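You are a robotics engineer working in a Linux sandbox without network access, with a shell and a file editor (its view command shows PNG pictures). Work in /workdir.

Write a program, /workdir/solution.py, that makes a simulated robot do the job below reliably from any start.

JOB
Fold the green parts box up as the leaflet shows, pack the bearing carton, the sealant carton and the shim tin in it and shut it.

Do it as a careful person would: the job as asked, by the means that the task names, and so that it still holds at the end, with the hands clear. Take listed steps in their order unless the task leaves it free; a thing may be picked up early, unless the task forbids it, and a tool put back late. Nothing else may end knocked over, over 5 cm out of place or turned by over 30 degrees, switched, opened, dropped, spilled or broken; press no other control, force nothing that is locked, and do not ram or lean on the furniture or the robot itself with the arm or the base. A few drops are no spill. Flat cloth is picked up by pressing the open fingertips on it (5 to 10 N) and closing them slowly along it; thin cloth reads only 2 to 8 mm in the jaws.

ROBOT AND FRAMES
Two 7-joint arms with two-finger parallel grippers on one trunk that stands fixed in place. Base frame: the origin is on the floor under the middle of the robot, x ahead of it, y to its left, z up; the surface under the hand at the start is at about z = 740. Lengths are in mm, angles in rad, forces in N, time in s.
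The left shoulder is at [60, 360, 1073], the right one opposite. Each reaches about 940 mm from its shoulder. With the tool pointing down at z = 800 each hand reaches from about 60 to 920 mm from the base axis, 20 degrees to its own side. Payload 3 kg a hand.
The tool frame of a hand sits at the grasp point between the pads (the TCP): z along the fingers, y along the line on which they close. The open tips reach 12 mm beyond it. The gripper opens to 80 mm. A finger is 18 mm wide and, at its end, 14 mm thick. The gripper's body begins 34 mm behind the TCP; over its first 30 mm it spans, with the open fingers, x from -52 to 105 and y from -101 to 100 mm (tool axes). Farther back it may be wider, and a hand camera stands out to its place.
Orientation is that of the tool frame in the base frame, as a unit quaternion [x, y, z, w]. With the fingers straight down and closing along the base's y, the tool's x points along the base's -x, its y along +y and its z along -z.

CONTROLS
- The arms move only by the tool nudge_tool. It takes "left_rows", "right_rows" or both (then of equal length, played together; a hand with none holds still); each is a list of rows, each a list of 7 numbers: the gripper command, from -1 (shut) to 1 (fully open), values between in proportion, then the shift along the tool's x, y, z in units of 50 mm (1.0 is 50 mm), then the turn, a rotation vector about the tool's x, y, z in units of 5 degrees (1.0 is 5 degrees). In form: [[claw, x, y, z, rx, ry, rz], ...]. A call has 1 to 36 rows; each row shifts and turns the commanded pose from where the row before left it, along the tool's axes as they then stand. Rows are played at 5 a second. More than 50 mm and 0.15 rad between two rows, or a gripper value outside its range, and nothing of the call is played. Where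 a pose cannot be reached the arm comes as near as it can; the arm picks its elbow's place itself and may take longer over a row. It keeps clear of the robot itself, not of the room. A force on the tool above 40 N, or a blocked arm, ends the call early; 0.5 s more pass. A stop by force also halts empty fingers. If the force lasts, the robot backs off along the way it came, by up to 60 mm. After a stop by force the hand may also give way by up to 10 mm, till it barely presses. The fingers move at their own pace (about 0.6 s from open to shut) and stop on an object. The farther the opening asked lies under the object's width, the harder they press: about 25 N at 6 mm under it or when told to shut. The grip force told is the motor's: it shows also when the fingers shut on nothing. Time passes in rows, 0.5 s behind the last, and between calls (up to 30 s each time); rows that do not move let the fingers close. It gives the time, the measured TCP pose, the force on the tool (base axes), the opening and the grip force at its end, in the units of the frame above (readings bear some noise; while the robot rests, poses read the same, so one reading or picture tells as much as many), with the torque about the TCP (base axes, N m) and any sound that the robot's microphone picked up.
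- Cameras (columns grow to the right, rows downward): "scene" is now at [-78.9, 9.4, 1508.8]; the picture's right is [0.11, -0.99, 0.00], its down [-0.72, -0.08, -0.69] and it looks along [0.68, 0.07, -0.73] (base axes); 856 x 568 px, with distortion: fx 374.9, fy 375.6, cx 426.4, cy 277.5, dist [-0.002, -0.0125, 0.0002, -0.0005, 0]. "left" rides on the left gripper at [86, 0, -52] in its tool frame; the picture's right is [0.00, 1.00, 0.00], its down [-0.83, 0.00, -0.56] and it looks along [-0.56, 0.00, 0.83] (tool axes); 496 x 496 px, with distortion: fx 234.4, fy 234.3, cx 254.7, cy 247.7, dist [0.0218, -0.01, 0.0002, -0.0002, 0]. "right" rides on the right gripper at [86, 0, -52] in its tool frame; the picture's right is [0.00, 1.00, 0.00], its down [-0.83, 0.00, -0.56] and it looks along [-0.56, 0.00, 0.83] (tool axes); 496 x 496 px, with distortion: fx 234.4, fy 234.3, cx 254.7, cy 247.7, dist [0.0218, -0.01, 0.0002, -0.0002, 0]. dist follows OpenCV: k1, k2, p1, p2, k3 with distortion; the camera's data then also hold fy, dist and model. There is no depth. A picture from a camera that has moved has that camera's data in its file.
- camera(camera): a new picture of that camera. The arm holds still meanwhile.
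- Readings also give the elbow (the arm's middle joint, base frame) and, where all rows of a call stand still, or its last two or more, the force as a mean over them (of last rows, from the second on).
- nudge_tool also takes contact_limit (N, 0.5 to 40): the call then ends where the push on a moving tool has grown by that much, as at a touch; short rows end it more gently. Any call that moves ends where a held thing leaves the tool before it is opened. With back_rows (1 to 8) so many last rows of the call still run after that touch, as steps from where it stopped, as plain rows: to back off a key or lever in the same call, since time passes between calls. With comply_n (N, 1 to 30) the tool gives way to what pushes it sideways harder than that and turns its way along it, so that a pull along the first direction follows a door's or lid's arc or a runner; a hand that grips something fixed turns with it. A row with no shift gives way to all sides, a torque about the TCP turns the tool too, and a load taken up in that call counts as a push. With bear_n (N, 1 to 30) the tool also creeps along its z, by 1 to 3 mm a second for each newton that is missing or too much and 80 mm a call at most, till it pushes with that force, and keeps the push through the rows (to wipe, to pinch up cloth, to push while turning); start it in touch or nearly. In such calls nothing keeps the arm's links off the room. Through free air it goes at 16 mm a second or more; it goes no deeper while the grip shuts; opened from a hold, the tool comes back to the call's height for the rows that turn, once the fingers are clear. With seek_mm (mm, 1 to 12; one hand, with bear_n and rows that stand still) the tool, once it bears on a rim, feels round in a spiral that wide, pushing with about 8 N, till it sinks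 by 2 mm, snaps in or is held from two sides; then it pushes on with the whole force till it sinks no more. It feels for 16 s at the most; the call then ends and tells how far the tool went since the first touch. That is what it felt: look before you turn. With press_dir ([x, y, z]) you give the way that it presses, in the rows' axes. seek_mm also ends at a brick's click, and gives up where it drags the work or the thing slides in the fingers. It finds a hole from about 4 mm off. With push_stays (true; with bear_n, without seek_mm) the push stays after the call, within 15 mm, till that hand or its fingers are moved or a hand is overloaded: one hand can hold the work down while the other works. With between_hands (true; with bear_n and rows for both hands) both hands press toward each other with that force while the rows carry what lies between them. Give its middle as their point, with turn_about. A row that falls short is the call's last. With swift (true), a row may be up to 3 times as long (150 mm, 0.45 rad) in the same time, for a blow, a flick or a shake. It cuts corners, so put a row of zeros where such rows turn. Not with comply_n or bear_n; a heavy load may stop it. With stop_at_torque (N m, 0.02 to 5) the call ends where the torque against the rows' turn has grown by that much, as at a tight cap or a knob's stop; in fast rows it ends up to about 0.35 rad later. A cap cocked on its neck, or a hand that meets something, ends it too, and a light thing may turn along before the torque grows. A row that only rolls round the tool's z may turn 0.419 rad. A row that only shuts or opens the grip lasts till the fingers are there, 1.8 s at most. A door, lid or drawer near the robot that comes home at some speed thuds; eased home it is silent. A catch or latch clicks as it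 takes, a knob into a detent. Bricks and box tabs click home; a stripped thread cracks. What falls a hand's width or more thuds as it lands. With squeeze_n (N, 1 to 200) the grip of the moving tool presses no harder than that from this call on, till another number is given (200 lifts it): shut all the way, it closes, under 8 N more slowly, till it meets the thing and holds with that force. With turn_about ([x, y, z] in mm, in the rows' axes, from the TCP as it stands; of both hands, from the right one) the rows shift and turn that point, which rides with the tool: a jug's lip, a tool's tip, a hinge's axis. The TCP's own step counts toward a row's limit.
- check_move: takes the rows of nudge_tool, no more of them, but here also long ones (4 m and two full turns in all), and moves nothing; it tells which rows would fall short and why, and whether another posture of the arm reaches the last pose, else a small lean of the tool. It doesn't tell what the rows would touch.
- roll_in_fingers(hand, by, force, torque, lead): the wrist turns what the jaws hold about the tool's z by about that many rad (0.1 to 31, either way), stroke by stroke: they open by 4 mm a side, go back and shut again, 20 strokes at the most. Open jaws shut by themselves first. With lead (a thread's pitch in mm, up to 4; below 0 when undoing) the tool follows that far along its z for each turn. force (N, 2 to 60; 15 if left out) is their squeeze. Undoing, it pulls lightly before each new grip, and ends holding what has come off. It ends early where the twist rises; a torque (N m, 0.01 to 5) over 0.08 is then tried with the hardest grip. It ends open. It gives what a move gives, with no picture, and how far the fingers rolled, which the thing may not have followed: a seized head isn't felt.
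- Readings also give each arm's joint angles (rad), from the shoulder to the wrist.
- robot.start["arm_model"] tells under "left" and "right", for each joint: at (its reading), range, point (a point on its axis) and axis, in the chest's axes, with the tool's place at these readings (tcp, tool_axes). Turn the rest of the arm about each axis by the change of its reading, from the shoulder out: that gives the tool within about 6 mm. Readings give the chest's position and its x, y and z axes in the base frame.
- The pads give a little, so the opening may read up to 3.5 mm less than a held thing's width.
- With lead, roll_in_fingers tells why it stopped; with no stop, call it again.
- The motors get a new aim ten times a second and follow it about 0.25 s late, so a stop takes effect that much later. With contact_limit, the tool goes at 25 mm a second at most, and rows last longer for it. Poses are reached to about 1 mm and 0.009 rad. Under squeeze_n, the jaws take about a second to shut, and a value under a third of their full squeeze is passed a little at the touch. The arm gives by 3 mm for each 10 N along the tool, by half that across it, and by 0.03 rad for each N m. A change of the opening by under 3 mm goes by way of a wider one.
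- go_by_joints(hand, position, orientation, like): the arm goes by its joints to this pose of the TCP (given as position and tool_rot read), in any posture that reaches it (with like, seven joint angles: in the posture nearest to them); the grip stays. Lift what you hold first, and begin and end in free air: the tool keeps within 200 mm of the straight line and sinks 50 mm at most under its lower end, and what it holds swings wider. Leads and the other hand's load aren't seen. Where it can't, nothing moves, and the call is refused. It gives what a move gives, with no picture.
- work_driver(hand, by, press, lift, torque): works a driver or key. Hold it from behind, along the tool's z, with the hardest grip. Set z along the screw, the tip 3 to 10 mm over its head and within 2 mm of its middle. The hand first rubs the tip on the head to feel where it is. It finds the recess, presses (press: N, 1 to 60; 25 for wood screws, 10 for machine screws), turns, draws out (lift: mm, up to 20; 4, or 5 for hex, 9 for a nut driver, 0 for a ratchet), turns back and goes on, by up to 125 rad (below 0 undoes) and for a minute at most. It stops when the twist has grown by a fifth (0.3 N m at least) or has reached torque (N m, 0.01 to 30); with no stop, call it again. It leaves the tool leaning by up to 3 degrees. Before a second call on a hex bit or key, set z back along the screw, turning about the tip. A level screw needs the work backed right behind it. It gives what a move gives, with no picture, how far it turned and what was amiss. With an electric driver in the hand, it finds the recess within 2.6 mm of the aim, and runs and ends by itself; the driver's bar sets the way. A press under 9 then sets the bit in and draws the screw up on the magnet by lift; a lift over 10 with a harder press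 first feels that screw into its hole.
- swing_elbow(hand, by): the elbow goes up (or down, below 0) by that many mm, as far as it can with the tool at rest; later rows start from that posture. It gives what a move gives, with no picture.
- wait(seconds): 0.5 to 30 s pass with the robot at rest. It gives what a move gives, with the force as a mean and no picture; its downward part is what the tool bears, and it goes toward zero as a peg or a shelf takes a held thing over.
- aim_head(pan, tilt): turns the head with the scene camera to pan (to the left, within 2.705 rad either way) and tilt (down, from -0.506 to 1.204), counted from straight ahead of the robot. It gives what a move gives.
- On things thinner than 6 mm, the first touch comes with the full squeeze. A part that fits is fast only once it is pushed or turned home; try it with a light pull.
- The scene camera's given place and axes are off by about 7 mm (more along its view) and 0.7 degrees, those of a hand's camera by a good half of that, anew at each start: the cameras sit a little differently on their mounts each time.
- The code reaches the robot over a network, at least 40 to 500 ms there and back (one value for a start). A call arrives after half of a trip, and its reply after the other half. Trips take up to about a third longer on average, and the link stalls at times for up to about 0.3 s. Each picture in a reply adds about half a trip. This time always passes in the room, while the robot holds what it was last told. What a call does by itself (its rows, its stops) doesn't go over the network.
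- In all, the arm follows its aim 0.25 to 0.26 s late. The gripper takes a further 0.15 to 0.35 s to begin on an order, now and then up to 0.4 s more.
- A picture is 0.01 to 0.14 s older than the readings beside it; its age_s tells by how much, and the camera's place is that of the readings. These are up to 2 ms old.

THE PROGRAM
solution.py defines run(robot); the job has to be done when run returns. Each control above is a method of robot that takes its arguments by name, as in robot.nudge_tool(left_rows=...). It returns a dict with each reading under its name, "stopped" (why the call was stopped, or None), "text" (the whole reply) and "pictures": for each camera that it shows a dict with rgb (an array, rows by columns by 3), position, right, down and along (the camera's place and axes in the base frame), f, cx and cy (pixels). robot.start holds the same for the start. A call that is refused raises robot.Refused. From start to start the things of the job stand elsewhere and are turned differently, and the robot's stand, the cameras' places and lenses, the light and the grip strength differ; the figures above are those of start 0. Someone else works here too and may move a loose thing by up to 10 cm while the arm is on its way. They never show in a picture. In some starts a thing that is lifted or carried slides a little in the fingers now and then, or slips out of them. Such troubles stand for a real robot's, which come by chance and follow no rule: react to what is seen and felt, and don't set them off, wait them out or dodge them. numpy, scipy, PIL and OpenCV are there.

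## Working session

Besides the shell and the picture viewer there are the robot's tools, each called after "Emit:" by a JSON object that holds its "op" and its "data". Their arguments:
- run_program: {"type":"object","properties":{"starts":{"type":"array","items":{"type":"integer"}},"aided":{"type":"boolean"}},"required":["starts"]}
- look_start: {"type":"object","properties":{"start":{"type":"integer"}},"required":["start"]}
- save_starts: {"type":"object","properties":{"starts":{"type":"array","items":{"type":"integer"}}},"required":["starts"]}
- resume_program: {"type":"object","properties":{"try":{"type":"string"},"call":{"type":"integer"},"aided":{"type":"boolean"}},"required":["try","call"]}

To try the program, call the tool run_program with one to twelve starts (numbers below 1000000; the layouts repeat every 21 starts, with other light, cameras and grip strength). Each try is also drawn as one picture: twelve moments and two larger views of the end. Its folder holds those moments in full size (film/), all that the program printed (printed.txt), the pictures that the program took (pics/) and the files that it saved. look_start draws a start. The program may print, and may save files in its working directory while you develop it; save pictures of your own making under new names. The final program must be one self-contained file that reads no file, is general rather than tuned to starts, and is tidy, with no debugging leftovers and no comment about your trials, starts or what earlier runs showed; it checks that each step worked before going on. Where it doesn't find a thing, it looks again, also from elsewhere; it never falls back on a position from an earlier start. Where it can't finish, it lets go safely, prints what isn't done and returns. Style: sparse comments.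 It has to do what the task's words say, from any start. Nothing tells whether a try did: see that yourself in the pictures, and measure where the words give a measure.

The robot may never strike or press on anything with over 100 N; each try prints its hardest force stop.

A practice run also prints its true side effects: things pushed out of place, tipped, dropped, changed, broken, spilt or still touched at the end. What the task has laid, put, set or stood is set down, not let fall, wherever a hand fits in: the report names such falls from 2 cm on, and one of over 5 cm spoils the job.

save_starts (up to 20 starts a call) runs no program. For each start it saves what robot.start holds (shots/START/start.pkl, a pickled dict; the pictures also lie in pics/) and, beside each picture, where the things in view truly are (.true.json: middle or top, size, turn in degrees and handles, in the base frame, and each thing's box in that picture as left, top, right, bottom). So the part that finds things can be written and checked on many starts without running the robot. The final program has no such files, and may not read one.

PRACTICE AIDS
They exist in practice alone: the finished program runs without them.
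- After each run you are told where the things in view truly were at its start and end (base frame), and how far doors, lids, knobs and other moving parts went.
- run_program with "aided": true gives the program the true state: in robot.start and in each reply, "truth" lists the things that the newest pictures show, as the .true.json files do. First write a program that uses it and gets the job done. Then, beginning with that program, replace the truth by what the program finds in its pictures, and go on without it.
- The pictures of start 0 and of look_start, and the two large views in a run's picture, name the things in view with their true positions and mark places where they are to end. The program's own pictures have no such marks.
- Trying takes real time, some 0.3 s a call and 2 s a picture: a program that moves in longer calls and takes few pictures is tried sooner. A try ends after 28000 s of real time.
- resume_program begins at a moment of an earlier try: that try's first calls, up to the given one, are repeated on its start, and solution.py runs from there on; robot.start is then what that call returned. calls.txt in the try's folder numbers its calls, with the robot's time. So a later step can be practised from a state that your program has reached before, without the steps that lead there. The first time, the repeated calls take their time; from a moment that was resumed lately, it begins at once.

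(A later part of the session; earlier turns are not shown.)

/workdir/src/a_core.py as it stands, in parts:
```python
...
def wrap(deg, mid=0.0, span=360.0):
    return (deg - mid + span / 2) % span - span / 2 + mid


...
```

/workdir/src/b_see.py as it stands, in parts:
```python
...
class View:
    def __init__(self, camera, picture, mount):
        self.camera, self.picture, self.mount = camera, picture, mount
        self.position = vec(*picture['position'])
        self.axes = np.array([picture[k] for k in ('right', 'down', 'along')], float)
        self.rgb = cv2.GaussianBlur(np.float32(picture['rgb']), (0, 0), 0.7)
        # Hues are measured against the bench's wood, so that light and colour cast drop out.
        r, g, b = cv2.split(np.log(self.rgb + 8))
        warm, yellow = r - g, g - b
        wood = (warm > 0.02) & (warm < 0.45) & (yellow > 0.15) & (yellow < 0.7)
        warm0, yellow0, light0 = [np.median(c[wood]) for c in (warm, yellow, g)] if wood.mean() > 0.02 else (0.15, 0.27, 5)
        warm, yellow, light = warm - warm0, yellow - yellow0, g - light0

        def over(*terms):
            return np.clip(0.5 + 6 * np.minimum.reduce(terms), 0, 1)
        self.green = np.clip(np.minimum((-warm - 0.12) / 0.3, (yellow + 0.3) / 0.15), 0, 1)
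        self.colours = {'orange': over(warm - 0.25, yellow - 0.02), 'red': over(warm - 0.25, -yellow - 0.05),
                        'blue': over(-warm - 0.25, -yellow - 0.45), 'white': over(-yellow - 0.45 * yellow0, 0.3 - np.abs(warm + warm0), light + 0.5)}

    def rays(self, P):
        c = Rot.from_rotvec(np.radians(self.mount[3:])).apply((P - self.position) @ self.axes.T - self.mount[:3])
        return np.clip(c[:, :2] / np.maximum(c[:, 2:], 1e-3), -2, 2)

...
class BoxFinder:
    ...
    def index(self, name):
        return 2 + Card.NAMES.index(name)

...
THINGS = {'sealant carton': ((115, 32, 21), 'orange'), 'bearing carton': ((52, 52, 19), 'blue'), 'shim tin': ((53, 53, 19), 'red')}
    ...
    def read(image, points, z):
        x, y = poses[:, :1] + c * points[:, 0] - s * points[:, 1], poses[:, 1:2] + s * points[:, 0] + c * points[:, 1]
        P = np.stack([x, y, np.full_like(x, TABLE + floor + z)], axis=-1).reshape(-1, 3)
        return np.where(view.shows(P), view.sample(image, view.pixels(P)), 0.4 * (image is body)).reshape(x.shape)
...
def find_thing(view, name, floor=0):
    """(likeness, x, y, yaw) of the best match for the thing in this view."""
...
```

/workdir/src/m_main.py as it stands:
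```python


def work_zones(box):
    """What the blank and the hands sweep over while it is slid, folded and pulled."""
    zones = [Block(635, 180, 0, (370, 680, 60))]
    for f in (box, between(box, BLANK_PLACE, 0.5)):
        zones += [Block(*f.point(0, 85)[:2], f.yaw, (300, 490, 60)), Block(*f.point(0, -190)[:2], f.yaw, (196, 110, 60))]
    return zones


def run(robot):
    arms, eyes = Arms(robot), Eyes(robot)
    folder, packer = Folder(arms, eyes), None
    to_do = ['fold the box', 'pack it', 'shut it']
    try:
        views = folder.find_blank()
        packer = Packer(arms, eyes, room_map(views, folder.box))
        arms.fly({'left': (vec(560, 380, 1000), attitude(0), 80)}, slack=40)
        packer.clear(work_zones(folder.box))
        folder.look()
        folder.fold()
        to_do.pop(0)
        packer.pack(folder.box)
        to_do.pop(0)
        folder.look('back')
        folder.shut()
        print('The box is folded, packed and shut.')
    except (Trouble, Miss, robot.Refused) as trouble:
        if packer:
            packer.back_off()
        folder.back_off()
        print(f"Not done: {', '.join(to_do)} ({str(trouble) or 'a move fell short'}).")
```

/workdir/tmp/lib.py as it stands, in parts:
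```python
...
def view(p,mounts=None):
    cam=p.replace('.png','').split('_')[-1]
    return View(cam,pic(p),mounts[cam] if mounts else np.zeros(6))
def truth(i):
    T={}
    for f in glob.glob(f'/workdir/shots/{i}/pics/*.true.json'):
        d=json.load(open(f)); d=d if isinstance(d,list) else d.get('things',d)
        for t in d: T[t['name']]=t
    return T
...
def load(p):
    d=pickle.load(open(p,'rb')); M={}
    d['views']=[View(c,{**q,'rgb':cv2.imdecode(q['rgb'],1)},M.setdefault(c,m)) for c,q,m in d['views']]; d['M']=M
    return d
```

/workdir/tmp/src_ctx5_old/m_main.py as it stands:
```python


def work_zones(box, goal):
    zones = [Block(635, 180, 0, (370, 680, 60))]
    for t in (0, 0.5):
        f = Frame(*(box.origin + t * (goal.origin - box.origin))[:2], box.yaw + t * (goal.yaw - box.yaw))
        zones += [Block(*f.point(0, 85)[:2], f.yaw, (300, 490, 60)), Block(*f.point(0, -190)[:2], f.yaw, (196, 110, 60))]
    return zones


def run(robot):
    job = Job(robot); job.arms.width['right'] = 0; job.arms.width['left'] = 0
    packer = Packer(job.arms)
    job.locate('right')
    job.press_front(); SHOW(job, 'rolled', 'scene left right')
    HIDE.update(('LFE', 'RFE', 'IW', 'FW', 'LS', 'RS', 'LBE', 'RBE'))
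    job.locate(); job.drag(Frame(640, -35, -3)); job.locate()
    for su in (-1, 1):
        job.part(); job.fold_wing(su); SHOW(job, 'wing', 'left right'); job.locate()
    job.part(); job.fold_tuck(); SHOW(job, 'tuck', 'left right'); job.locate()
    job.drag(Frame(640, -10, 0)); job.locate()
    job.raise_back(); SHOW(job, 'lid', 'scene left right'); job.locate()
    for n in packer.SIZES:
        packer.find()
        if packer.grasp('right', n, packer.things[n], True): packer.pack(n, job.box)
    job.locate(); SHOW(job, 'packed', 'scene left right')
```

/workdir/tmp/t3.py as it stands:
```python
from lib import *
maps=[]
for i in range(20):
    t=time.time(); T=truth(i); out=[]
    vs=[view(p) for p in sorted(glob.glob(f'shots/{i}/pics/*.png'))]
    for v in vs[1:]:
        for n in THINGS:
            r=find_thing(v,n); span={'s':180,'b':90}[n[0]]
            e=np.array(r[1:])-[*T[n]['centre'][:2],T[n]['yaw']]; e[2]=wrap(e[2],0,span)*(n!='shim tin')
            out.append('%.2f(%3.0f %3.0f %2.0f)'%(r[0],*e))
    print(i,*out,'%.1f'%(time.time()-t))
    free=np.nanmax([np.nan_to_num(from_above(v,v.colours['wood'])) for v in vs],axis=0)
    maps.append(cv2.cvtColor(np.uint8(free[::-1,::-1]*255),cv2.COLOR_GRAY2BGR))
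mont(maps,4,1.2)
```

```bash
cd /workdir && cat > tmp/t13.py <<'EOF'
from lib import *
import re
for run in sorted(glob.glob('runs/03[68]_start*')):
    st=int(run.split('start')[1]); T=truth(st%21); d=load(run+'/look01.pkl'); M={**d['M'],'scene':np.zeros(6)}
    fs=[p for p in sorted(glob.glob(run+'/pics/*.png'))][12:]
    n0=int(os.path.basename(fs[0])[:3]) if (os:=__import__('os')) else 0
    for p in fs:
        if int(os.path.basename(p)[:3])>n0+10: break
        v=view(p,M); out=[]
        for n in THINGS:
            r=find_thing(v,n); span={'s':180,'b':90}[n[0]]
            e=np.array(r[1:])-[*T[n]['centre'][:2],T[n]['yaw']]; e[2]=wrap(e[2],0,span)*(n!='shim tin')
            out.append('%.2f(%4.0f %4.0f %3.0f)'%(r[0],*e) if r[0] else '-'*19)
        print(p[5:].ljust(34),*out)
EOF
python3 tmp/t13.py > tmp/a.txt
python3 - <<'EOF'
s=open('/workdir/src/b_see.py').read()
old=s[s.index("        self.colours = {"):s.index("    def rays(self, P):")]
new='''        warm, yellow = warm + 0.14, yellow + 0.25
        self.colours = {'orange': over(warm - 0.25, yellow - 0.33 * warm, 1.15 * warm - yellow), 'red': over(warm - 0.3, 0.3 * warm - yellow),
                        'blue': over(-warm - 0.06, -yellow - 0.13), 'white': over(0.13 - yellow, 0.3 - np.abs(warm), light + 0.5)}

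'''
open('/workdir/src/b_see.py','w').write(s.replace(old,new))
EOF
python3 tmp/t13.py > tmp/b.txt; paste tmp/a.txt <(cut -c35- tmp/b.txt); sed -i '/free=np.nanmax/d;/maps.append/d;/^mont/d' tmp/t3.py; python3 tmp/t3.py
```

```text
036_start10/pics/019_right.png     0.90(  -2   -2   1) 0.98(   4   -2  -0) 1.00(   3   -2  -0)	 0.72( -14   -7   1) 0.98(   4   -2  -0) 0.99(   3   -1  -0)
036_start10/pics/021_right.png     0.92(   2   -3   1) ------------------- -------------------	 0.80(   3   -2   1) ------------------- -------------------
036_start3/pics/018_right.png      0.96(  -0    1  -1) 0.80(   1   -2   1) 0.97(   3   -0   0)	 0.85(  -1    2  -1) 0.87(   1   -2   1) 0.96(   2   -0   0)
036_start3/pics/020_right.png      0.74(  -3    2  -4) 0.99(   0    0   1) -------------------	 0.62(  -5    6 -13) 0.98(   0    0   1) -------------------
036_start5/pics/017_scene.png      0.76(   1    9   1) 0.89(   7    7   3) 0.87(  10    9  -0)	 0.57(   4    8  -0) 0.86(   8    7   4) 0.89(   8    9  -0)
036_start5/pics/018_left.png       0.88( -19   18  -2) 0.96(  -0   -1   0) -------------------	 0.59(  -9    9  -0) 0.94(  -0   -1  -0) -------------------
036_start5/pics/019_right.png      0.90(  -2    1  -0) 0.64(   4    1  -4) -------------------	 0.68(  -0    1  -0) 0.64(   3    1   7) 0.26(-421 -214  -0)
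036_start5/pics/022_left.png       ------------------- ------------------- -------------------	 ------------------- ------------------- -------------------
036_start5/pics/023_right.png      0.95(  -3    2  -2) 0.60(   1   -1   1) -------------------	 0.68(  -1    2   5) 0.87(  -0   -1   0) -------------------
036_start5/pics/025_left.png       0.99( -13   51   3) ------------------- 0.51(  -2  -10  -0)	 0.72( -10   37   2) 0.91(  -0   -1  -4) 0.46(   1  -16  -0)
036_start5/pics/027_right.png      0.35( -13   62  86) 0.97(  -2    2  -1) -------------------	 ------------------- 0.97(  -2    2  -1) -------------------
038_start0/pics/019_right.png      0.93(   2   -1  -1) ------------------- 1.00(   2   -0  -0)	 0.75( -11    3  -1) 0.97(   3    2  -0) 1.00(   2   -1  -0)
038_start0/pics/021_right.png      0.96(   2   -1  -0) ------------------- 0.67(   1   -0  -0)	 0.86(   2   -1  -0) ------------------- 0.66(   2   -1  -0)
038_start0/pics/024_right.png      0.94(   2   -1  -0) 0.84(   0   -3   2) 1.00(   2   -1  -0)	 0.72(  -2    2  -6) 0.89(   2   -1   1) 1.00(   2   -1  -0)
038_start0/pics/026_right.png      0.97(   2    0  -1) ------------------- -------------------	 0.79(  -2    1   2) ------------------- -------------------
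038_start10/pics/019_right.png     0.90(  -3   -1   1) 0.98(   3   -1  -0) 1.00(   2   -0  -0)	 0.66(  -2   -2   1) 0.98(   3   -1  -0) 1.00(   2   -0  -0)
038_start10/pics/022_right.png     0.91(   2   -2   1) ------------------- -------------------	 0.83(   3   -2   1) ------------------- -------------------
038_start12/pics/019_right.png     0.93(   1   -1   1) 0.94(   1    1   4) 1.00(   1    2  -0)	 0.70(  -1    2  -1) 0.89(   1    1   4) 1.00(   2    2  -0)
038_start12/pics/021_right.png     0.95(   2    0   0) 0.41(   3    1  -1) -------------------	 0.73(  -1    3   1) 0.43(   3    0  -1) -------------------
038_start18/pics/019_right.png     0.49(   7    0   1) 0.92(   4    0   1) 1.00(   1    1   0)	 0.95(   1    2   1) 0.91(   4    0   1) 1.00(   1    1   0)
038_start18/pics/021_right.png     ------------------- 0.98(   3    1   1) 1.00(   1    2   0)	 ------------------- 0.97(   3    1   1) 1.00(   1    2   0)
038_start18/pics/024_right.png     ------------------- 0.88(   3   -2   1) 1.00(   1   -0   0)	 0.45(  -8    4  -1) 0.88(   3   -2   2) 1.00(   1   -0   0)
038_start18/pics/026_right.png     0.93(   1    2  -0) ------------------- 1.00(   2    1   0)	 0.74(  -3  -11  -1) ------------------- 0.99(   1    1   0)
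038_start18/pics/029_right.png     ------------------- 0.78(  -1   -1  -1) -------------------	 ------------------- 0.79(  -1   -1  -0) -------------------
038_start3/pics/019_right.png      0.96(  -1    2  -0) 0.79(   1   -2   1) 0.97(   2    0   0)	 0.85(  -1    3  -0) 0.88(   1   -2   1) 0.97(   2    0   0)
038_start3/pics/021_right.png      0.75(  -4    2  -4) 0.99(  -1   -0   2) -------------------	 0.62(  -6    6 -12) 0.99(  -1   -0   1) -------------------
038_start5/pics/019_right.png      0.95(  -2    0  -1) 0.98(   1    2   1) 0.99(   1   -2  -0)	 0.76(  -1    0  -1) 1.00(   1    2   1) 0.97(   1   -2  -0)
038_start5/pics/021_right.png      0.95(  -1    1  -0) ------------------- -------------------	 0.78(   2   -1  -4) ------------------- -------------------
0 0.65(-12   2  0) 1.00( -3   3 -0) 1.00( -1  -1 -0) 0.59(-13   0  2) 0.80(  2  -2  6) 0.96(  1  -3 -0) 2.6
1 0.74( -2  -1 -1) 0.79( -1  -5  6) 0.75( -1  -1  0) 0.66( -8   6 -5) 0.73( -2   1  2) 0.97( -5   1  0) 2.6
2 0.66( -0 -10 -3) 0.95(  6  -1  1) 0.97(  8  -5  0) 0.73(-13 -13  0) 0.79( -8 -14  7) 0.46(-13 -14  0) 3.3
3 0.72( -7  -9  1) 1.00( -2  -8  0) 0.92( -7  -6  0) 0.58(-26   5  7) 0.90(-11   0 -2) 0.69(-19   1  0) 3.7
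4 0.69(-13  -4 -13) 0.99( -0   4 -1) 0.95( -1   0  0) 0.60( 83 -343 13) 0.81( 12  12 -3) 0.80( 10  11  0) 4.9
5 0.67( -9  -7 -3) 1.00(  0  -4  2) 0.96( -5  -3 -0) 0.59(  5   8  0) 0.85(  8   7  3) 0.89(  9   9 -0) 2.1
6 0.62(-18  -8 -9) 0.98( -3   6  2) 1.00( -3   4 -0) 0.64(-17  13  1) 0.78(  4  11 -1) 0.95(  1  10 -0) 3.1
7 0.69(-13  -6 -1) 0.93(  2  -4  2) 1.00(  2  -3 -0) 0.70( -3  -9 -1) 0.81(  8  -8 -2) 0.94(  2  -8 -0) 2.2
8 0.66( -8   1  5) 0.98( -1   4  0) 1.00( -0   3  0) 0.72(  4  19  1) 0.86(  7  20 -2) 0.99(  7  18  0) 1.8
9 0.96(  1  -7  0) 0.97( -5  -7  2) 1.00( -3  -6 -0) 0.70( 12  -1 -2) 0.62( 28  -2  1) 0.97( 25   0 -0) 1.6
10 0.24(-58   5 78) 0.97( -3  -3  1) 1.00( -6  -3 -0) 0.66(-34 -10  2) 0.91( -7 -10  0) 0.90(-12  -8 -0) 2.3
11 0.80(  1  -2  2) 0.97(  1  -6 -2) 1.00(  3  -5  0) 0.76(  2  11  2) 0.69( -1  16 -4) 0.96(  3  10  0) 1.9
12 0.65(  3   4  3) 0.87(  3   6  1) 1.00(  7   7 -0) 0.67( 10   5  1) 0.79( 21  -0  7) 0.95( 19   3 -0) 3.3
13 0.72(-10  -3  1) 0.87( -4  -0  2) 1.00( -3  -1 -0) 0.72( 12  -4  1) 0.74( 22  -4  1) 0.96( 16  -4 -0) 2.2
14 0.72( -8 -12 -2) 0.91( -1  -4  1) 0.98( -3  -5 -0) 0.70( -5   1  3) 0.91( -4   3  2) 0.56( -7   6 -0) 2.6
15 0.67(-10  -7 -9) 0.94(  5   1 -1) 1.00(  2   1 -0) 0.65(-10  -0  1) 0.71(  6  -6 -0) 0.96(  5  -5 -0) 2.2
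16 0.86( -2  -2  1) 0.92(  1   1 -2) 0.97( -1  -0 -0) 0.54( -2  -5  2) 0.63(  5  -7 -6) 0.92(  3  -6 -0) 1.7
17 0.72(  2  -1 -1) 0.92(  4  -0  1) 1.00(  3  -0  0) 0.69(-32   5 -1) 0.69( -6   7 -0) 0.94( -7   5  0) 2.4
18 0.85( -3  -2  1) 0.89( -9  -1  1) 0.97( -8  -3  0) 0.56( -5   4  1) 0.69( -6   4  1) 0.96( 11   2  0) 2.9
19 0.77(-11  -6  0) 1.00(  3   1 -1) 0.00(-775  49  0) 0.65( 14  -5 -4) 0.77( 27  -7 -2) 0.93( 27  -7  0) 2.6
```

```bash
cd /workdir && cat build.sh && wc -l src/*.py && cat src/a_core.py
```

```text
cd /workdir; cat src/a_core.py src/b_see.py src/c_fold.py src/d_pack.py src/m_main.py $([ "$1" = final ] || echo src/z_dbg.py) > solution.py; python3 -m py_compile solution.py
  221 src/a_core.py
  288 src/b_see.py
  467 src/c_fold.py
  275 src/d_pack.py
   32 src/m_main.py
  125 src/z_dbg.py
 1408 total
import re
from contextlib import suppress
from functools import cache
from itertools import product

import cv2
import numpy as np
from scipy.ndimage import map_coordinates
from scipy.optimize import least_squares
from scipy.spatial import ConvexHull
from scipy.spatial.transform import Rotation as Rot

TABLE = 740.0
TIP = 12.5
HANDS = ('left', 'right')
SHOULDER = {'left': np.array([60.0, 360.0]), 'right': np.array([60.0, -360.0])}
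YAW_MID = {'left': -65.0, 'right': 65.0}
DOWN = Rot.from_quat([0, 1, 0, 0])
UP = np.array([0.0, 0.0, 1.0])


class Trouble(Exception):
    """The job can't go on."""


class Miss(Exception):
    """This go at a step has failed; it may be tried again."""


def vec(*a):
    return np.array(a, float)


def turn(axis, deg):
    return Rot.from_rotvec(np.radians(deg) * np.asarray(axis, float))


def wrap(deg, mid=0.0, span=360.0):
    return (deg - mid + span / 2) % span - span / 2 + mid


def cosd(deg):
    return np.cos(np.radians(deg))


def sind(deg):
    return np.sin(np.radians(deg))


def inward(hand, p):
    way = np.append(SHOULDER[hand] - p[:2], 0)
    return way / np.linalg.norm(way)


def drawn_in(hand, p, radius=760):
    return p + inward(hand, p) * max(np.linalg.norm(p[:2] - SHOULDER[hand]) - radius, 0)


def attitude(yaw, lean=(0, 0)):
    """Fingers down, turned by yaw, with the wrist leant toward the level vector lean (degrees)."""
    return turn((-lean[1], lean[0], 0), 1) * turn(UP, yaw) * DOWN


def yaw_and_lean(hand, R):
    back = -R.apply(UP)
    side = np.hypot(back[0], back[1])
    lean = back[:2] / max(side, 1e-9) * np.degrees(np.arctan2(side, back[2]))
    x = (attitude(0, lean) * DOWN.inv()).inv().apply(-R.apply([1, 0, 0]))
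    return wrap(np.degrees(np.arctan2(x[1], x[0])), YAW_MID[hand]), lean


def tip_drop(R, width=0):
    """How far the lowest corner of the fingers lies under the TCP."""
    return max(-R.apply([x, y, TIP])[2] for x in (-9, 9) for y in (-width / 2 - 14, width / 2 + 14))


class Frame:
    """Level frame on the table. For the box: u across, v toward the lid, origin under the floor's middle."""

    def __init__(self, x, y, yaw):
        self.origin = vec(x, y, TABLE)
        self.yaw = yaw
        self.R = turn(UP, yaw)

    def point(self, u, v, z=0):
        return self.origin + self.R.apply([u, v, z])

    def way(self, u, v, z=0):
        return self.R.apply([u, v, z])

    def local(self, p):
        return self.R.inv().apply(p - self.origin)

    def tool(self, yaw, lean_u=0, lean_v=0):
        return self.R * attitude(yaw, (lean_u, lean_v))


class Arms:
    """Moves the hands through poses given in the base frame."""

    def __init__(self, robot):
        self.robot = robot
        self.reply = robot.start
        self.width = {h: float(np.clip(self.opening(h), 0, 80)) for h in HANDS}
        self.aim = {h: self.pose(h) for h in HANDS}
        self.readings = {h: 1 for h in HANDS}
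        self.clicks = 0

    def note(self, reply):
        self.reply = reply
        self.clicks += (reply.get('heard') or '').count('click')

    def pose(self, hand):
        return vec(*self.reply[hand + '_position']), Rot.from_quat(self.reply[hand + '_tool_rot'])

    def force(self, hand):
        return vec(*self.reply.get(hand + '_mean force', self.reply[hand + '_force']))

    def opening(self, hand):
        return self.reply[hand + '_grip_width']

    def plan(self, paths, step):
        """Cut the paths into equally many short steps (position, orientation, opening)."""
        trail = {h: [(*self.aim[h], self.width[h])] for h in paths}
        for goals in zip(*paths.values()):
            legs = [(h, p - trail[h][-1][0], (trail[h][-1][1].inv() * R).as_rotvec(), w) for h, (p, R, *w) in zip(paths, goals)]
            n = int(np.ceil(max(max(1, np.linalg.norm(d) / step - 1e-6, np.linalg.norm(spin) / 0.14) for _, d, spin, _ in legs)))
            for h, d, spin, w in legs:
                p0, R0, w0 = trail[h][-1]
                trail[h] += [(p0 + d * i / n, R0 * Rot.from_rotvec(spin * i / n), w[0] if w else w0) for i in range(1, n + 1)]
        return trail

    def play(self, paths, step=40, press=None, free=False, **options):
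        """paths: for each hand equally many (position, orientation[, opening]). True if all was played."""
        trail = self.plan(paths, step)
        first = next(iter(paths))
        if press is not None:
            options['press_dir'] = self.aim[first][1].inv().apply(press).tolist()
        for i in range(0, len(trail[first]) - 1, 36):
            parts = {h: trail[h][i:i + 37] for h in paths}
            rows = {h + '_rows': [[float(x) for x in (w / 40 - 1, *R0.inv().apply(p - p0) / 50, *np.degrees((R0.inv() * R).as_rotvec()) / 5)]
                                  for (p0, R0, _), (p, R, w) in zip(part, part[1:])] for h, part in parts.items()}
            self.note(self.robot.nudge_tool(**rows, **options))
            text = self.reply['text']
            cut = bool(self.reply['stopped']) or 'out of reach' in text
            for h, part in parts.items():
                self.aim[h], self.width[h] = part[-1][:2], part[-1][2]
                if cut and 'as much as was asked' not in text:
                    self.aim[h], self.readings[h] = self.pose(h), 0
                elif cut or 'bear_n' in options:
                    self.aim[h], self.readings[h] = (self.pose(h)[0], self.aim[h][1]), 0
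                elif free and np.linalg.norm(self.force(h)) < 2.5:
                    self.resync(h)
            row = re.search(r'stopped in row (\d+).{0,20}the held thing left', text)
            if row and i + int(row[1]) < len(trail[first]) - 1:
                return self.play({h: trail[h][i + int(row[1]) + 1:] for h in paths}, 49, press, free, **options)
            if cut:
                return bool(row)
        return True

    def resync(self, hand):
        """In free air the readings scatter about the commanded pose, so their mean is taken for it."""
        self.readings[hand] = min(self.readings[hand] + 1, 4)
        (p, R), (p1, R1), k = self.aim[hand], self.pose(hand), 1 / self.readings[hand]
        self.aim[hand] = (p + k * (p1 - p), R * Rot.from_rotvec(k * (R.inv() * R1).as_rotvec()))

    def must(self, paths, **options):
        if not self.play(paths, **options):
            raise Miss

    def go(self, hand, p, R=None, width=None, **options):
        R = self.aim[hand][1] if R is None else R
        return self.play({hand: [(p, R, self.width[hand] if width is None else width)]}, **options)

    def shift(self, hand, d, **options):
        return self.go(hand, self.aim[hand][0] + d, **options)

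    def stay(self, hand, rows=3, width=None, **options):
        return self.play({hand: [(*self.aim[hand], self.width[hand] if width is None else width)] * rows}, **options)

    def grip(self, hand, width, squeeze=200):
        """Set the fingers and wait till they stand still."""
        for _ in range(6):
            before = self.opening(hand)
            self.stay(hand, 4, width, squeeze_n=squeeze)
            now = self.opening(hand)
            if abs(now - width) < 1.5 or abs(now - before) < 0.5:
                break
        return now

    def wait(self, seconds):
        self.note(self.robot.wait(seconds=seconds))

    def flight(self, hand, p, R, width, over):
        p0, R0 = self.aim[hand]
        a, b = (vec(q[0], q[1], max(q[2], TABLE + TIP + over)) for q in (p0, p))
        (yaw0, lean0), (yaw1, lean1) = yaw_and_lean(hand, R0), yaw_and_lean(hand, R)
        path = [(a, R0, self.width[hand])]
        for t in (1 / 3, 2 / 3, 1):
            path.append((a + t * (b - a), attitude(yaw0 + t * (yaw1 - yaw0), lean0 + t * (lean1 - lean0)), width))
        return path + [(p, R, width)]

    def fly(self, goals, over=95, slack=4, step=48):
        """Up, across and down to the goals (position, orientation, opening) of one hand or both."""
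        for _ in range(2):
            self.play({h: self.flight(h, *goal, over) for h, goal in goals.items()}, step, free=True)
            if self.reply['stopped'] and 'force' in self.reply['stopped']:
                break
            if all(np.linalg.norm(self.pose(h)[0] - goal[0]) < slack for h, goal in goals.items()):
                return
        raise Miss

    def touch(self, hand, d, force=3):
        """Creep along d; True if something was met."""
        return not self.shift(hand, d, step=1.5, contact_limit=force)

    def lean_on(self, hand, force):
        """Press down harder, to about this force. The arm gives outward under load, so it is drawn in as well."""
        f = self.force(hand)
        more = max(force - f[2], 0)
        self.shift(hand, np.append(f[:2] / 5, -more / 2.1) + 0.1 * more * inward(hand, self.aim[hand][0]), step=1)
```

```bash
cd /workdir && cat src/b_see.py
```

```text
def mirrored(half):
    return half + [(-u, v) for u, v in half[::-1]]


def cut_pattern():
    """The flat blank. For each panel: its parent, a point on its crease, the way it runs from there, its outline."""
    panels = {
        'floor': (None, (0, 0), (0, 1), mirrored([(91.5, -96.5), (91.5, 96.5)])),
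        'front': ('floor', (0, -96.5), (0, -1), mirrored([(92.5, -96.5), (92.5, -149.5)])),
        'top': ('front', (0, -149.5), (0, -1), mirrored([(88.5, -149.5), (88.5, -156.2)])),
        'inner': ('top', (0, -156.2), (0, -1), mirrored([(87.2, -156.2), (87.2, -207.6), (66, -207.6), (66, -210.6), (34, -210.6), (34, -207.6)])),
        'back': ('floor', (0, 96.5), (0, 1), mirrored([(92.5, 96.5), (92.5, 149.6)])),
        'lid': ('back', (0, 149.6), (0, 1), mirrored([(87.4, 149.6), (87.4, 332.5)])),
        'flap': ('lid', (0, 332.5), (0, 1), mirrored([(82, 332.5), (70, 376.6)])),
    }
    for su in (-1, 1):
        panels['side', su] = ('floor', (su * 91.5, 0), (su, 0), [(su * u, v) for u, v in ((91.5, -93), (144.1, -93), (144.1, 93), (91.5, 93))])
        wing = (87.4, 156), (102.4, 161), (117.4, 178), (131.4, 206), (131.4, 308), (87.4, 325)
        panels['wing', su] = ('lid', (su * 87.4, 0), (su, 0), [(su * u, v) for u, v in wing])
        for sv in (-1, 1):
            ear = (95, 93), (142.3, 93), (142.3, 134), (131.7, 153.2), (95, 153.2)
            panels['ear', su, sv] = (('side', su), (0, sv * 93), (0, sv), [(su * u, sv * v) for u, v in ear])
    return panels


class Card:
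    """The blank as hinged panels. A state is x, y, yaw and then each crease's angle."""
    PANELS = cut_pattern()
    NAMES = list(PANELS)

    def __init__(self):
        self.planes, samples = [], []
        for k, (_, crease, way, outline) in enumerate(self.PANELS.values()):
            outline = np.array(outline, float)
            self.planes.append(ConvexHull(outline).equations)
            sense = np.sign(cv2.contourArea(outline.astype(np.float32), True))
            for a, b in zip(outline, np.roll(outline, -1, axis=0)):
                length = np.linalg.norm(b - a)
                along = (b - a) / length
                out = sense * vec(along[1], -along[0])
                for t in np.linspace(2.5, length - 2.5, int(length / 5)) * (length > 10):
                    p = a + t * along
                    samples += [(k, (*p, z), (*along, 0), (*out, 0), (0, 0, z - 1.5), not self.covers(p + 0.5 * out)) for z in (0, 3)] if length > 10 else []
        self.panel, self.point, self.along, self.out, self.face, self.cut = map(np.array, zip(*samples))

    def covers(self, p):
        return any(cv2.pointPolygonTest(np.float32(outline), tuple(p), False) > 0 for *_, outline in self.PANELS.values())

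    def place(self, state):
        Rs, ts = [turn(UP, state[2]).as_matrix()], [vec(*state[:2], TABLE)]
        for (parent, crease, way, _), angle in zip(list(self.PANELS.values())[1:], state[3:]):
            k, R, pivot = self.NAMES.index(parent), turn((way[1], -way[0], 0), angle).as_matrix(), vec(*crease, 1.5)
            Rs.append(Rs[k] @ R)
            ts.append(ts[k] + Rs[k] @ (pivot - R @ pivot))
        return np.array(Rs), np.array(ts)

    def points(self, state, pick, offset=0):
        Rs, ts = self.place(state)
        return np.einsum('nij,nj->ni', Rs[self.panel[pick]], self.point[pick] + offset) + ts[self.panel[pick]]

    def visible(self, state, view, pick, anywhere=False):
        """Those of the picked rim points at which the camera should see the green end."""
        Rs, ts = self.place(state)
        eyes = np.einsum('kji,kj->ki', Rs, view.position - ts)
        sight = eyes[self.panel[pick]] - self.point[pick]
        span = np.linalg.norm(sight, axis=1)
        facing = (sight * self.face[pick]).sum(axis=1) > 0.1 * span
        cut_shows = self.cut[pick] & (3 * view.picture['f'] * (sight * self.out[pick]).sum(axis=1) > 0.8 * span ** 2)
        pick, cut_shows = pick[facing], cut_shows[facing]

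        def met(offset, nearest):
            P, hits = self.points(state, pick, offset), np.zeros(len(pick), bool)
            for k, (R, t, eye, planes) in enumerate(zip(Rs, ts, eyes, self.planes)):
                Q = (P - t) @ R
                share = (1.5 - Q[:, 2]) / (eye[2] - Q[:, 2] + 1e-9)
                hit = Q[:, :2] + share[:, None] * (eye[:2] - Q[:, :2])
                hits |= (self.panel[pick] != k) & (share > nearest) & (share < 1) & ((hit @ planes[:, :2].T + planes[:, 2]).max(axis=1) < 1.5)
            return hits
        out = self.out[pick]
        bare = ~met(3.5 * out, -np.inf) | (cut_shows & ~met(2 * out - self.face[pick], -0.002))
        return pick[bare & ~met(0, 0.002) & (anywhere | view.shows(self.points(state, pick)))]


class View:
    def __init__(self, camera, picture, mount):
        self.camera, self.picture, self.mount = camera, picture, mount
        self.position = vec(*picture['position'])
        self.axes = np.array([picture[k] for k in ('right', 'down', 'along')], float)
        self.rgb = cv2.GaussianBlur(np.float32(picture['rgb']), (0, 0), 0.7)
        # Hues are measured against the bench's wood, so that light and colour cast drop out.
        r, g, b = cv2.split(np.log(self.rgb + 8))
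        warm, yellow = r - g, g - b
        wood = (warm > 0.02) & (warm < 0.45) & (yellow > 0.15) & (yellow < 0.7)
        warm0, yellow0, light0 = [np.median(c[wood]) for c in (warm, yellow, g)] if wood.mean() > 0.02 else (0.15, 0.27, 5)
        warm, yellow, light = warm - warm0, yellow - yellow0, g - light0

        def over(*terms):
            return np.clip(0.5 + 6 * np.minimum.reduce(terms), 0, 1)
        self.green = np.clip(np.minimum((-warm - 0.12) / 0.3, (yellow + 0.3) / 0.15), 0, 1)
        warm, yellow = warm + 0.14, yellow + 0.25
        self.colours = {'orange': over(warm - 0.25, yellow - 0.33 * warm, 1.15 * warm - yellow), 'red': over(warm - 0.3, 0.3 * warm - yellow),
                        'blue': over(-warm - 0.06, -yellow - 0.13), 'white': over(0.13 - yellow, 0.3 - np.abs(warm), light + 0.5)}

    def rays(self, P):
        c = Rot.from_rotvec(np.radians(self.mount[3:])).apply((P - self.position) @ self.axes.T - self.mount[:3])
        return np.clip(c[:, :2] / np.maximum(c[:, 2:], 1e-3), -2, 2)

    def pixels(self, P):
        pic, (x, y) = self.picture, self.rays(P).T
        k1, k2, p1, p2, k3 = pic.get('dist', (0,) * 5)
        r = x * x + y * y
        s = 1 + r * (k1 + r * (k2 + r * k3))
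        return np.stack([pic['f'] * (x * s + 2 * p1 * x * y + p2 * (r + 2 * x * x)) + pic['cx'],
                         pic.get('fy', pic['f']) * (y * s + p1 * (r + 2 * y * y) + 2 * p2 * x * y) + pic['cy']], axis=1)

    def shows(self, P):
        """Within the picture and, for a hand's camera, not behind the open fingers."""
        (x, y), q = self.rays(P).T, self.pixels(P)
        inside = (q > 4).all(axis=1) & (q < vec(*self.green.shape[::-1]) - 5).all(axis=1) & (np.hypot(x, y) < 1.5)
        return inside & ((self.camera == 'scene') | (y < 0.24) | ((np.abs(x) < 0.25 + 0.3 * y) & (y < 0.88)))

    def sample(self, image, q):
        return map_coordinates(image, [q[..., 1], q[..., 0]], order=1, mode='nearest')

    def border(self, q, normal, window):
        """How far along each normal the green ends (pixels); nan where it doesn't within the window."""
        steps = np.arange(-window - 2, window + 2.1, 0.5)
        line = q[:, None] + steps[:, None] * normal[:, None]
        green, tint = self.sample(self.green, line), self.sample(self.rgb[..., 1] - self.rgb[..., 0], line)
        drop = (tint[:, :-2] - tint[:, 2:])[:, 3:-3]
        ends = (green[:, :-8] > 0.6) & (np.minimum(green[:, 6:-2], green[:, 8:]) < 0.4)
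        ends &= (drop >= np.roll(drop, 1, axis=1)) & (drop >= np.roll(drop, -1, axis=1)) & (drop > 1.5)
        ends[:, [0, -1]] = False
        i, rows = np.argmin(np.where(ends, np.abs(steps[4:-4]), np.inf), axis=1), np.arange(len(q))
        a, b, c = drop[rows, i - 1], drop[rows, i], drop[rows, (i + 1) % drop.shape[1]]
        return np.where(ends[rows, i], steps[4:-4][i] + 0.25 * (a - c) / np.minimum(a - 2 * b + c, -1e-6), np.nan)


class BoxFinder:
    """Fits the hinged panels to the rims of the green in the pictures."""

    def __init__(self):
        self.card = Card()
        self.state = np.zeros(2 + len(Card.NAMES))

    def index(self, name):
        return 2 + Card.NAMES.index(name)

    def __getitem__(self, name):
        return self.state[self.index(name)]

    def __setitem__(self, name, angle):
        self.state[self.index(name)] = angle

    def match(self, state, view, window, pick=None):
        card = self.card
        pick = card.visible(state, view, np.arange(len(card.cut)) if pick is None else pick)
        q = view.pixels(card.points(state, pick))
        along = view.pixels(card.points(state, pick, card.along[pick])) - q
        normal = np.stack([along[:, 1], -along[:, 0]], axis=1) / np.linalg.norm(along, axis=1, keepdims=True)
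        normal *= np.sign(((view.pixels(card.points(state, pick, card.out[pick])) - q) * normal).sum(axis=1, keepdims=True))
        return pick, q, normal, view.border(q, normal, window)

    def search(self, views, reach, step, spin, turn_step):
        """Try a grid of places and turns for the one with green just inside the rims and none just outside."""
        card, state = self.card, self.state
        centre = Frame(*state[:3]).point(0, 85)
        shifts = np.array([(x, y, 0) for x, y in product(np.arange(-reach, reach + 1, step), repeat=2)], float)
        spins = np.arange(-spin, spin + 0.1, turn_step)
        score = np.zeros((len(spins), len(shifts)))
        for view in views:
            pick = card.visible(state, view, np.arange(len(card.cut)), anywhere=True)[::3]
            for sign, (i, angle) in product((1, -1), enumerate(spins)):
                P = turn(UP, angle).apply(card.points(state, pick, -sign * (step * 0.7 + 2) * card.out[pick]) - centre) + centre
                q = view.pixels((P + shifts[:, None]).reshape(-1, 3))
                score[i] += sign * view.sample(view.green, q).reshape(len(shifts), -1).sum(axis=1)
        i, j = np.unravel_index(score.argmax(), score.shape)
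        state[:2] = (centre + shifts[j] + turn(UP, spins[i]).apply(Frame(*state[:3]).origin - centre))[:2]
        state[2] += spins[i]

    def swing(self, views, names, options):
        """Set these creases to that of the options which the rims beyond them agree with best."""
        card, ks = self.card, [self.index(name) for name in names]
        state = self.state.copy()
        state[ks] += 10
        rim = np.flatnonzero(np.linalg.norm(card.points(state, slice(None)) - card.points(self.state, slice(None)), axis=1) > 1.5)
        options, scores = [self.state[ks], *options], []
        for state[ks] in options:
            scores.append(sum(np.nan_to_num(1 - (self.match(state, v, 3, rim)[3] / 3.5) ** 2, nan=-0.6).sum() for v in views))
        scores[0] += 3
        self.state[ks] = options[int(np.argmax(scores))]

    def refine(self, views, windows=(7, 4, 3, 3), mounts=()):
        """Least squares on the state, and on the cameras' mounts if these are given. Returns the share of the rim that fits."""
        n = len(self.state)
        x = prior = np.concatenate([self.state, np.zeros(6 * len(mounts))])
        spread = np.array([50, 50, 20] + [2.5 if abs(a) > 0.5 else 0.01 for a in self.state[3:]] + [3, 3, 3, 0.4, 0.4, 0.4] * len(mounts))
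        for window in windows:
            matches = []
            for view in views:
                pick, q, normal, off = self.match(x[:n], view, window)
                ok = np.isfinite(off)
                matches.append((view, pick[ok], q[ok] + off[ok, None] * normal[ok], normal[ok]))

            def errors(x):
                for mount, values in zip(mounts, x[n:].reshape(-1, 6)):
                    mount[:] = values
                P = self.card.points(x[:n], slice(None))
                return np.concatenate([((v.pixels(P[pick]) - q) * normal).sum(axis=1) for v, pick, q, normal in matches] + [(x - prior) / spread])
            x = least_squares(errors, x, bounds=(prior - 4 * spread, prior + 4 * spread), loss='soft_l1', f_scale=0.7, x_scale=spread, max_nfev=7).x
            errors(x)
        self.state = x[:n]
        seen = np.concatenate([np.abs(self.match(self.state, view, 2)[3]) < 1.4 for view in views])
        return seen.mean() if len(seen) > 40 else 0


THINGS = {'sealant carton': ((115, 32, 21), 'orange'), 'bearing carton': ((52, 52, 19), 'blue'), 'shim tin': ((53, 53, 19), 'red')}
BENCH = np.stack(np.meshgrid(np.arange(440, 1100, 4.0), np.arange(-520, 760, 4.0), [TABLE], indexing='ij'), axis=-1)[:, :, 0]


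def from_above(view, image, height=0):
    """The image laid onto a level plane over the bench; nan where the view doesn't reach."""
    P = BENCH.reshape(-1, 3) + height * UP
    return np.where(view.shows(P), view.sample(image, view.pixels(P)), np.nan).reshape(BENCH.shape[:2])


def outline(name, margin, n=28):
    """Points round a thing's top; for the tin, round its label."""
    ring = np.stack([cosd(np.arange(n) * 360 / n), sind(np.arange(n) * 360 / n)], axis=1)
    if name == 'shim tin':
        return ring * (22 + margin)
    return ring / np.abs(ring).max(axis=1, keepdims=True) * (vec(*THINGS[name][0][:2]) / 2 + margin)


def likeness(view, name, poses, floor, margin):
    """How well the thing's colours fill its top and end at its rim, for each (x, y, yaw); 1 at best."""
    (_, _, height), colour = THINGS[name]
    own = view.colours[colour]
    body = own if name == 'shim tin' else np.maximum(own, view.colours['white'])
    c, s = cosd(poses[:, 2:]), sind(poses[:, 2:])

    def read(image, points, z):
        x, y = poses[:, :1] + c * points[:, 0] - s * points[:, 1], poses[:, 1:2] + s * points[:, 0] + c * points[:, 1]
        P = np.stack([x, y, np.full_like(x, TABLE + floor + z)], axis=-1).reshape(-1, 3)
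        return np.where(view.shows(P), view.sample(image, view.pixels(P)), 0.4 * (image is body)).reshape(x.shape)
    inner, outer = outline(name, -margin), outline(name, margin)
    beyond = np.minimum(read(body, outer, 0), read(body, outer, height))
    tint = read(own, np.concatenate([inner * 0.5, inner * 0.85]), height).mean(axis=1)
    return (read(body, inner, height).mean(axis=1) - beyond.mean(axis=1)) * np.minimum(tint / 0.25, 1)


def find_thing(view, name, floor=0):
    """(likeness, x, y, yaw) of the best match for the thing in this view."""
    (length, width, height), colour = THINGS[name]
    mask = cv2.morphologyEx(np.uint8(from_above(view, view.colours[colour], floor + height) > 0.5), cv2.MORPH_CLOSE, np.ones((3, 3)))
    _, _, stats, centres = cv2.connectedComponentsWithStats(mask)
    yaws = [0] if name == 'shim tin' else np.arange(0, 90 if length == width else 180, 9)
    found = [(0, 0, 0, 0)]
    for area, centre in zip(stats[1:, 4] * 16, centres[1:]):
        if 0.15 < area / (length * width) < 3:
            x, y = BENCH[0, 0, :2] + 4 * centre[::-1]
            poses = np.array(list(product(x + np.arange(-24, 25, 4), y + np.arange(-24, 25, 4), yaws)))
            best = poses[likeness(view, name, poses, floor, 4).argmax()]
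            poses = best + np.array(list(product(np.arange(-4, 5), np.arange(-4, 5), np.arange(-7.5, 8, 1.5) * (len(yaws) > 1))))
            fine, wide = likeness(view, name, poses, floor, 2), likeness(view, name, poses, floor, 3.5)
            found.append((wide.max(), *np.average(poses, axis=0, weights=np.exp(40 * (fine + wide - (fine + wide).max())))))
    return max(found)


def room_map(views, box):
    """How far each spot of the bench is from anything big and white or green that isn't the blank: the leaflets."""
    maps = np.array([from_above(v, np.maximum(v.colours['white'], v.green)) for v in views])
    solid = np.nansum(maps, axis=0) > 0.5 * np.maximum(np.isfinite(maps).sum(axis=0), 1)
    u, v, _ = box.local(BENCH.reshape(-1, 3)).T
    solid &= ((np.abs(u) > 160) | (v < -225) | (v > 392)).reshape(solid.shape) & (BENCH[..., 0] > 800)
    _, labels, stats, _ = cv2.connectedComponentsWithStats(cv2.morphologyEx(np.uint8(solid), cv2.MORPH_OPEN, np.ones((7, 7))))
    return 4 * cv2.distanceTransform(np.uint8((labels == 0) | (stats[labels, 4] < 300)), cv2.DIST_L2, 3).clip(0, 500)


class Eyes:
    def __init__(self, robot):
        self.robot = robot
        self.mounts = {camera: np.zeros(6) for camera in (*HANDS, 'scene')}

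    def views(self, *cameras):
        return [View(c, self.robot.camera(camera=c)['pictures'][c], self.mounts[c]) for c in cameras]
```

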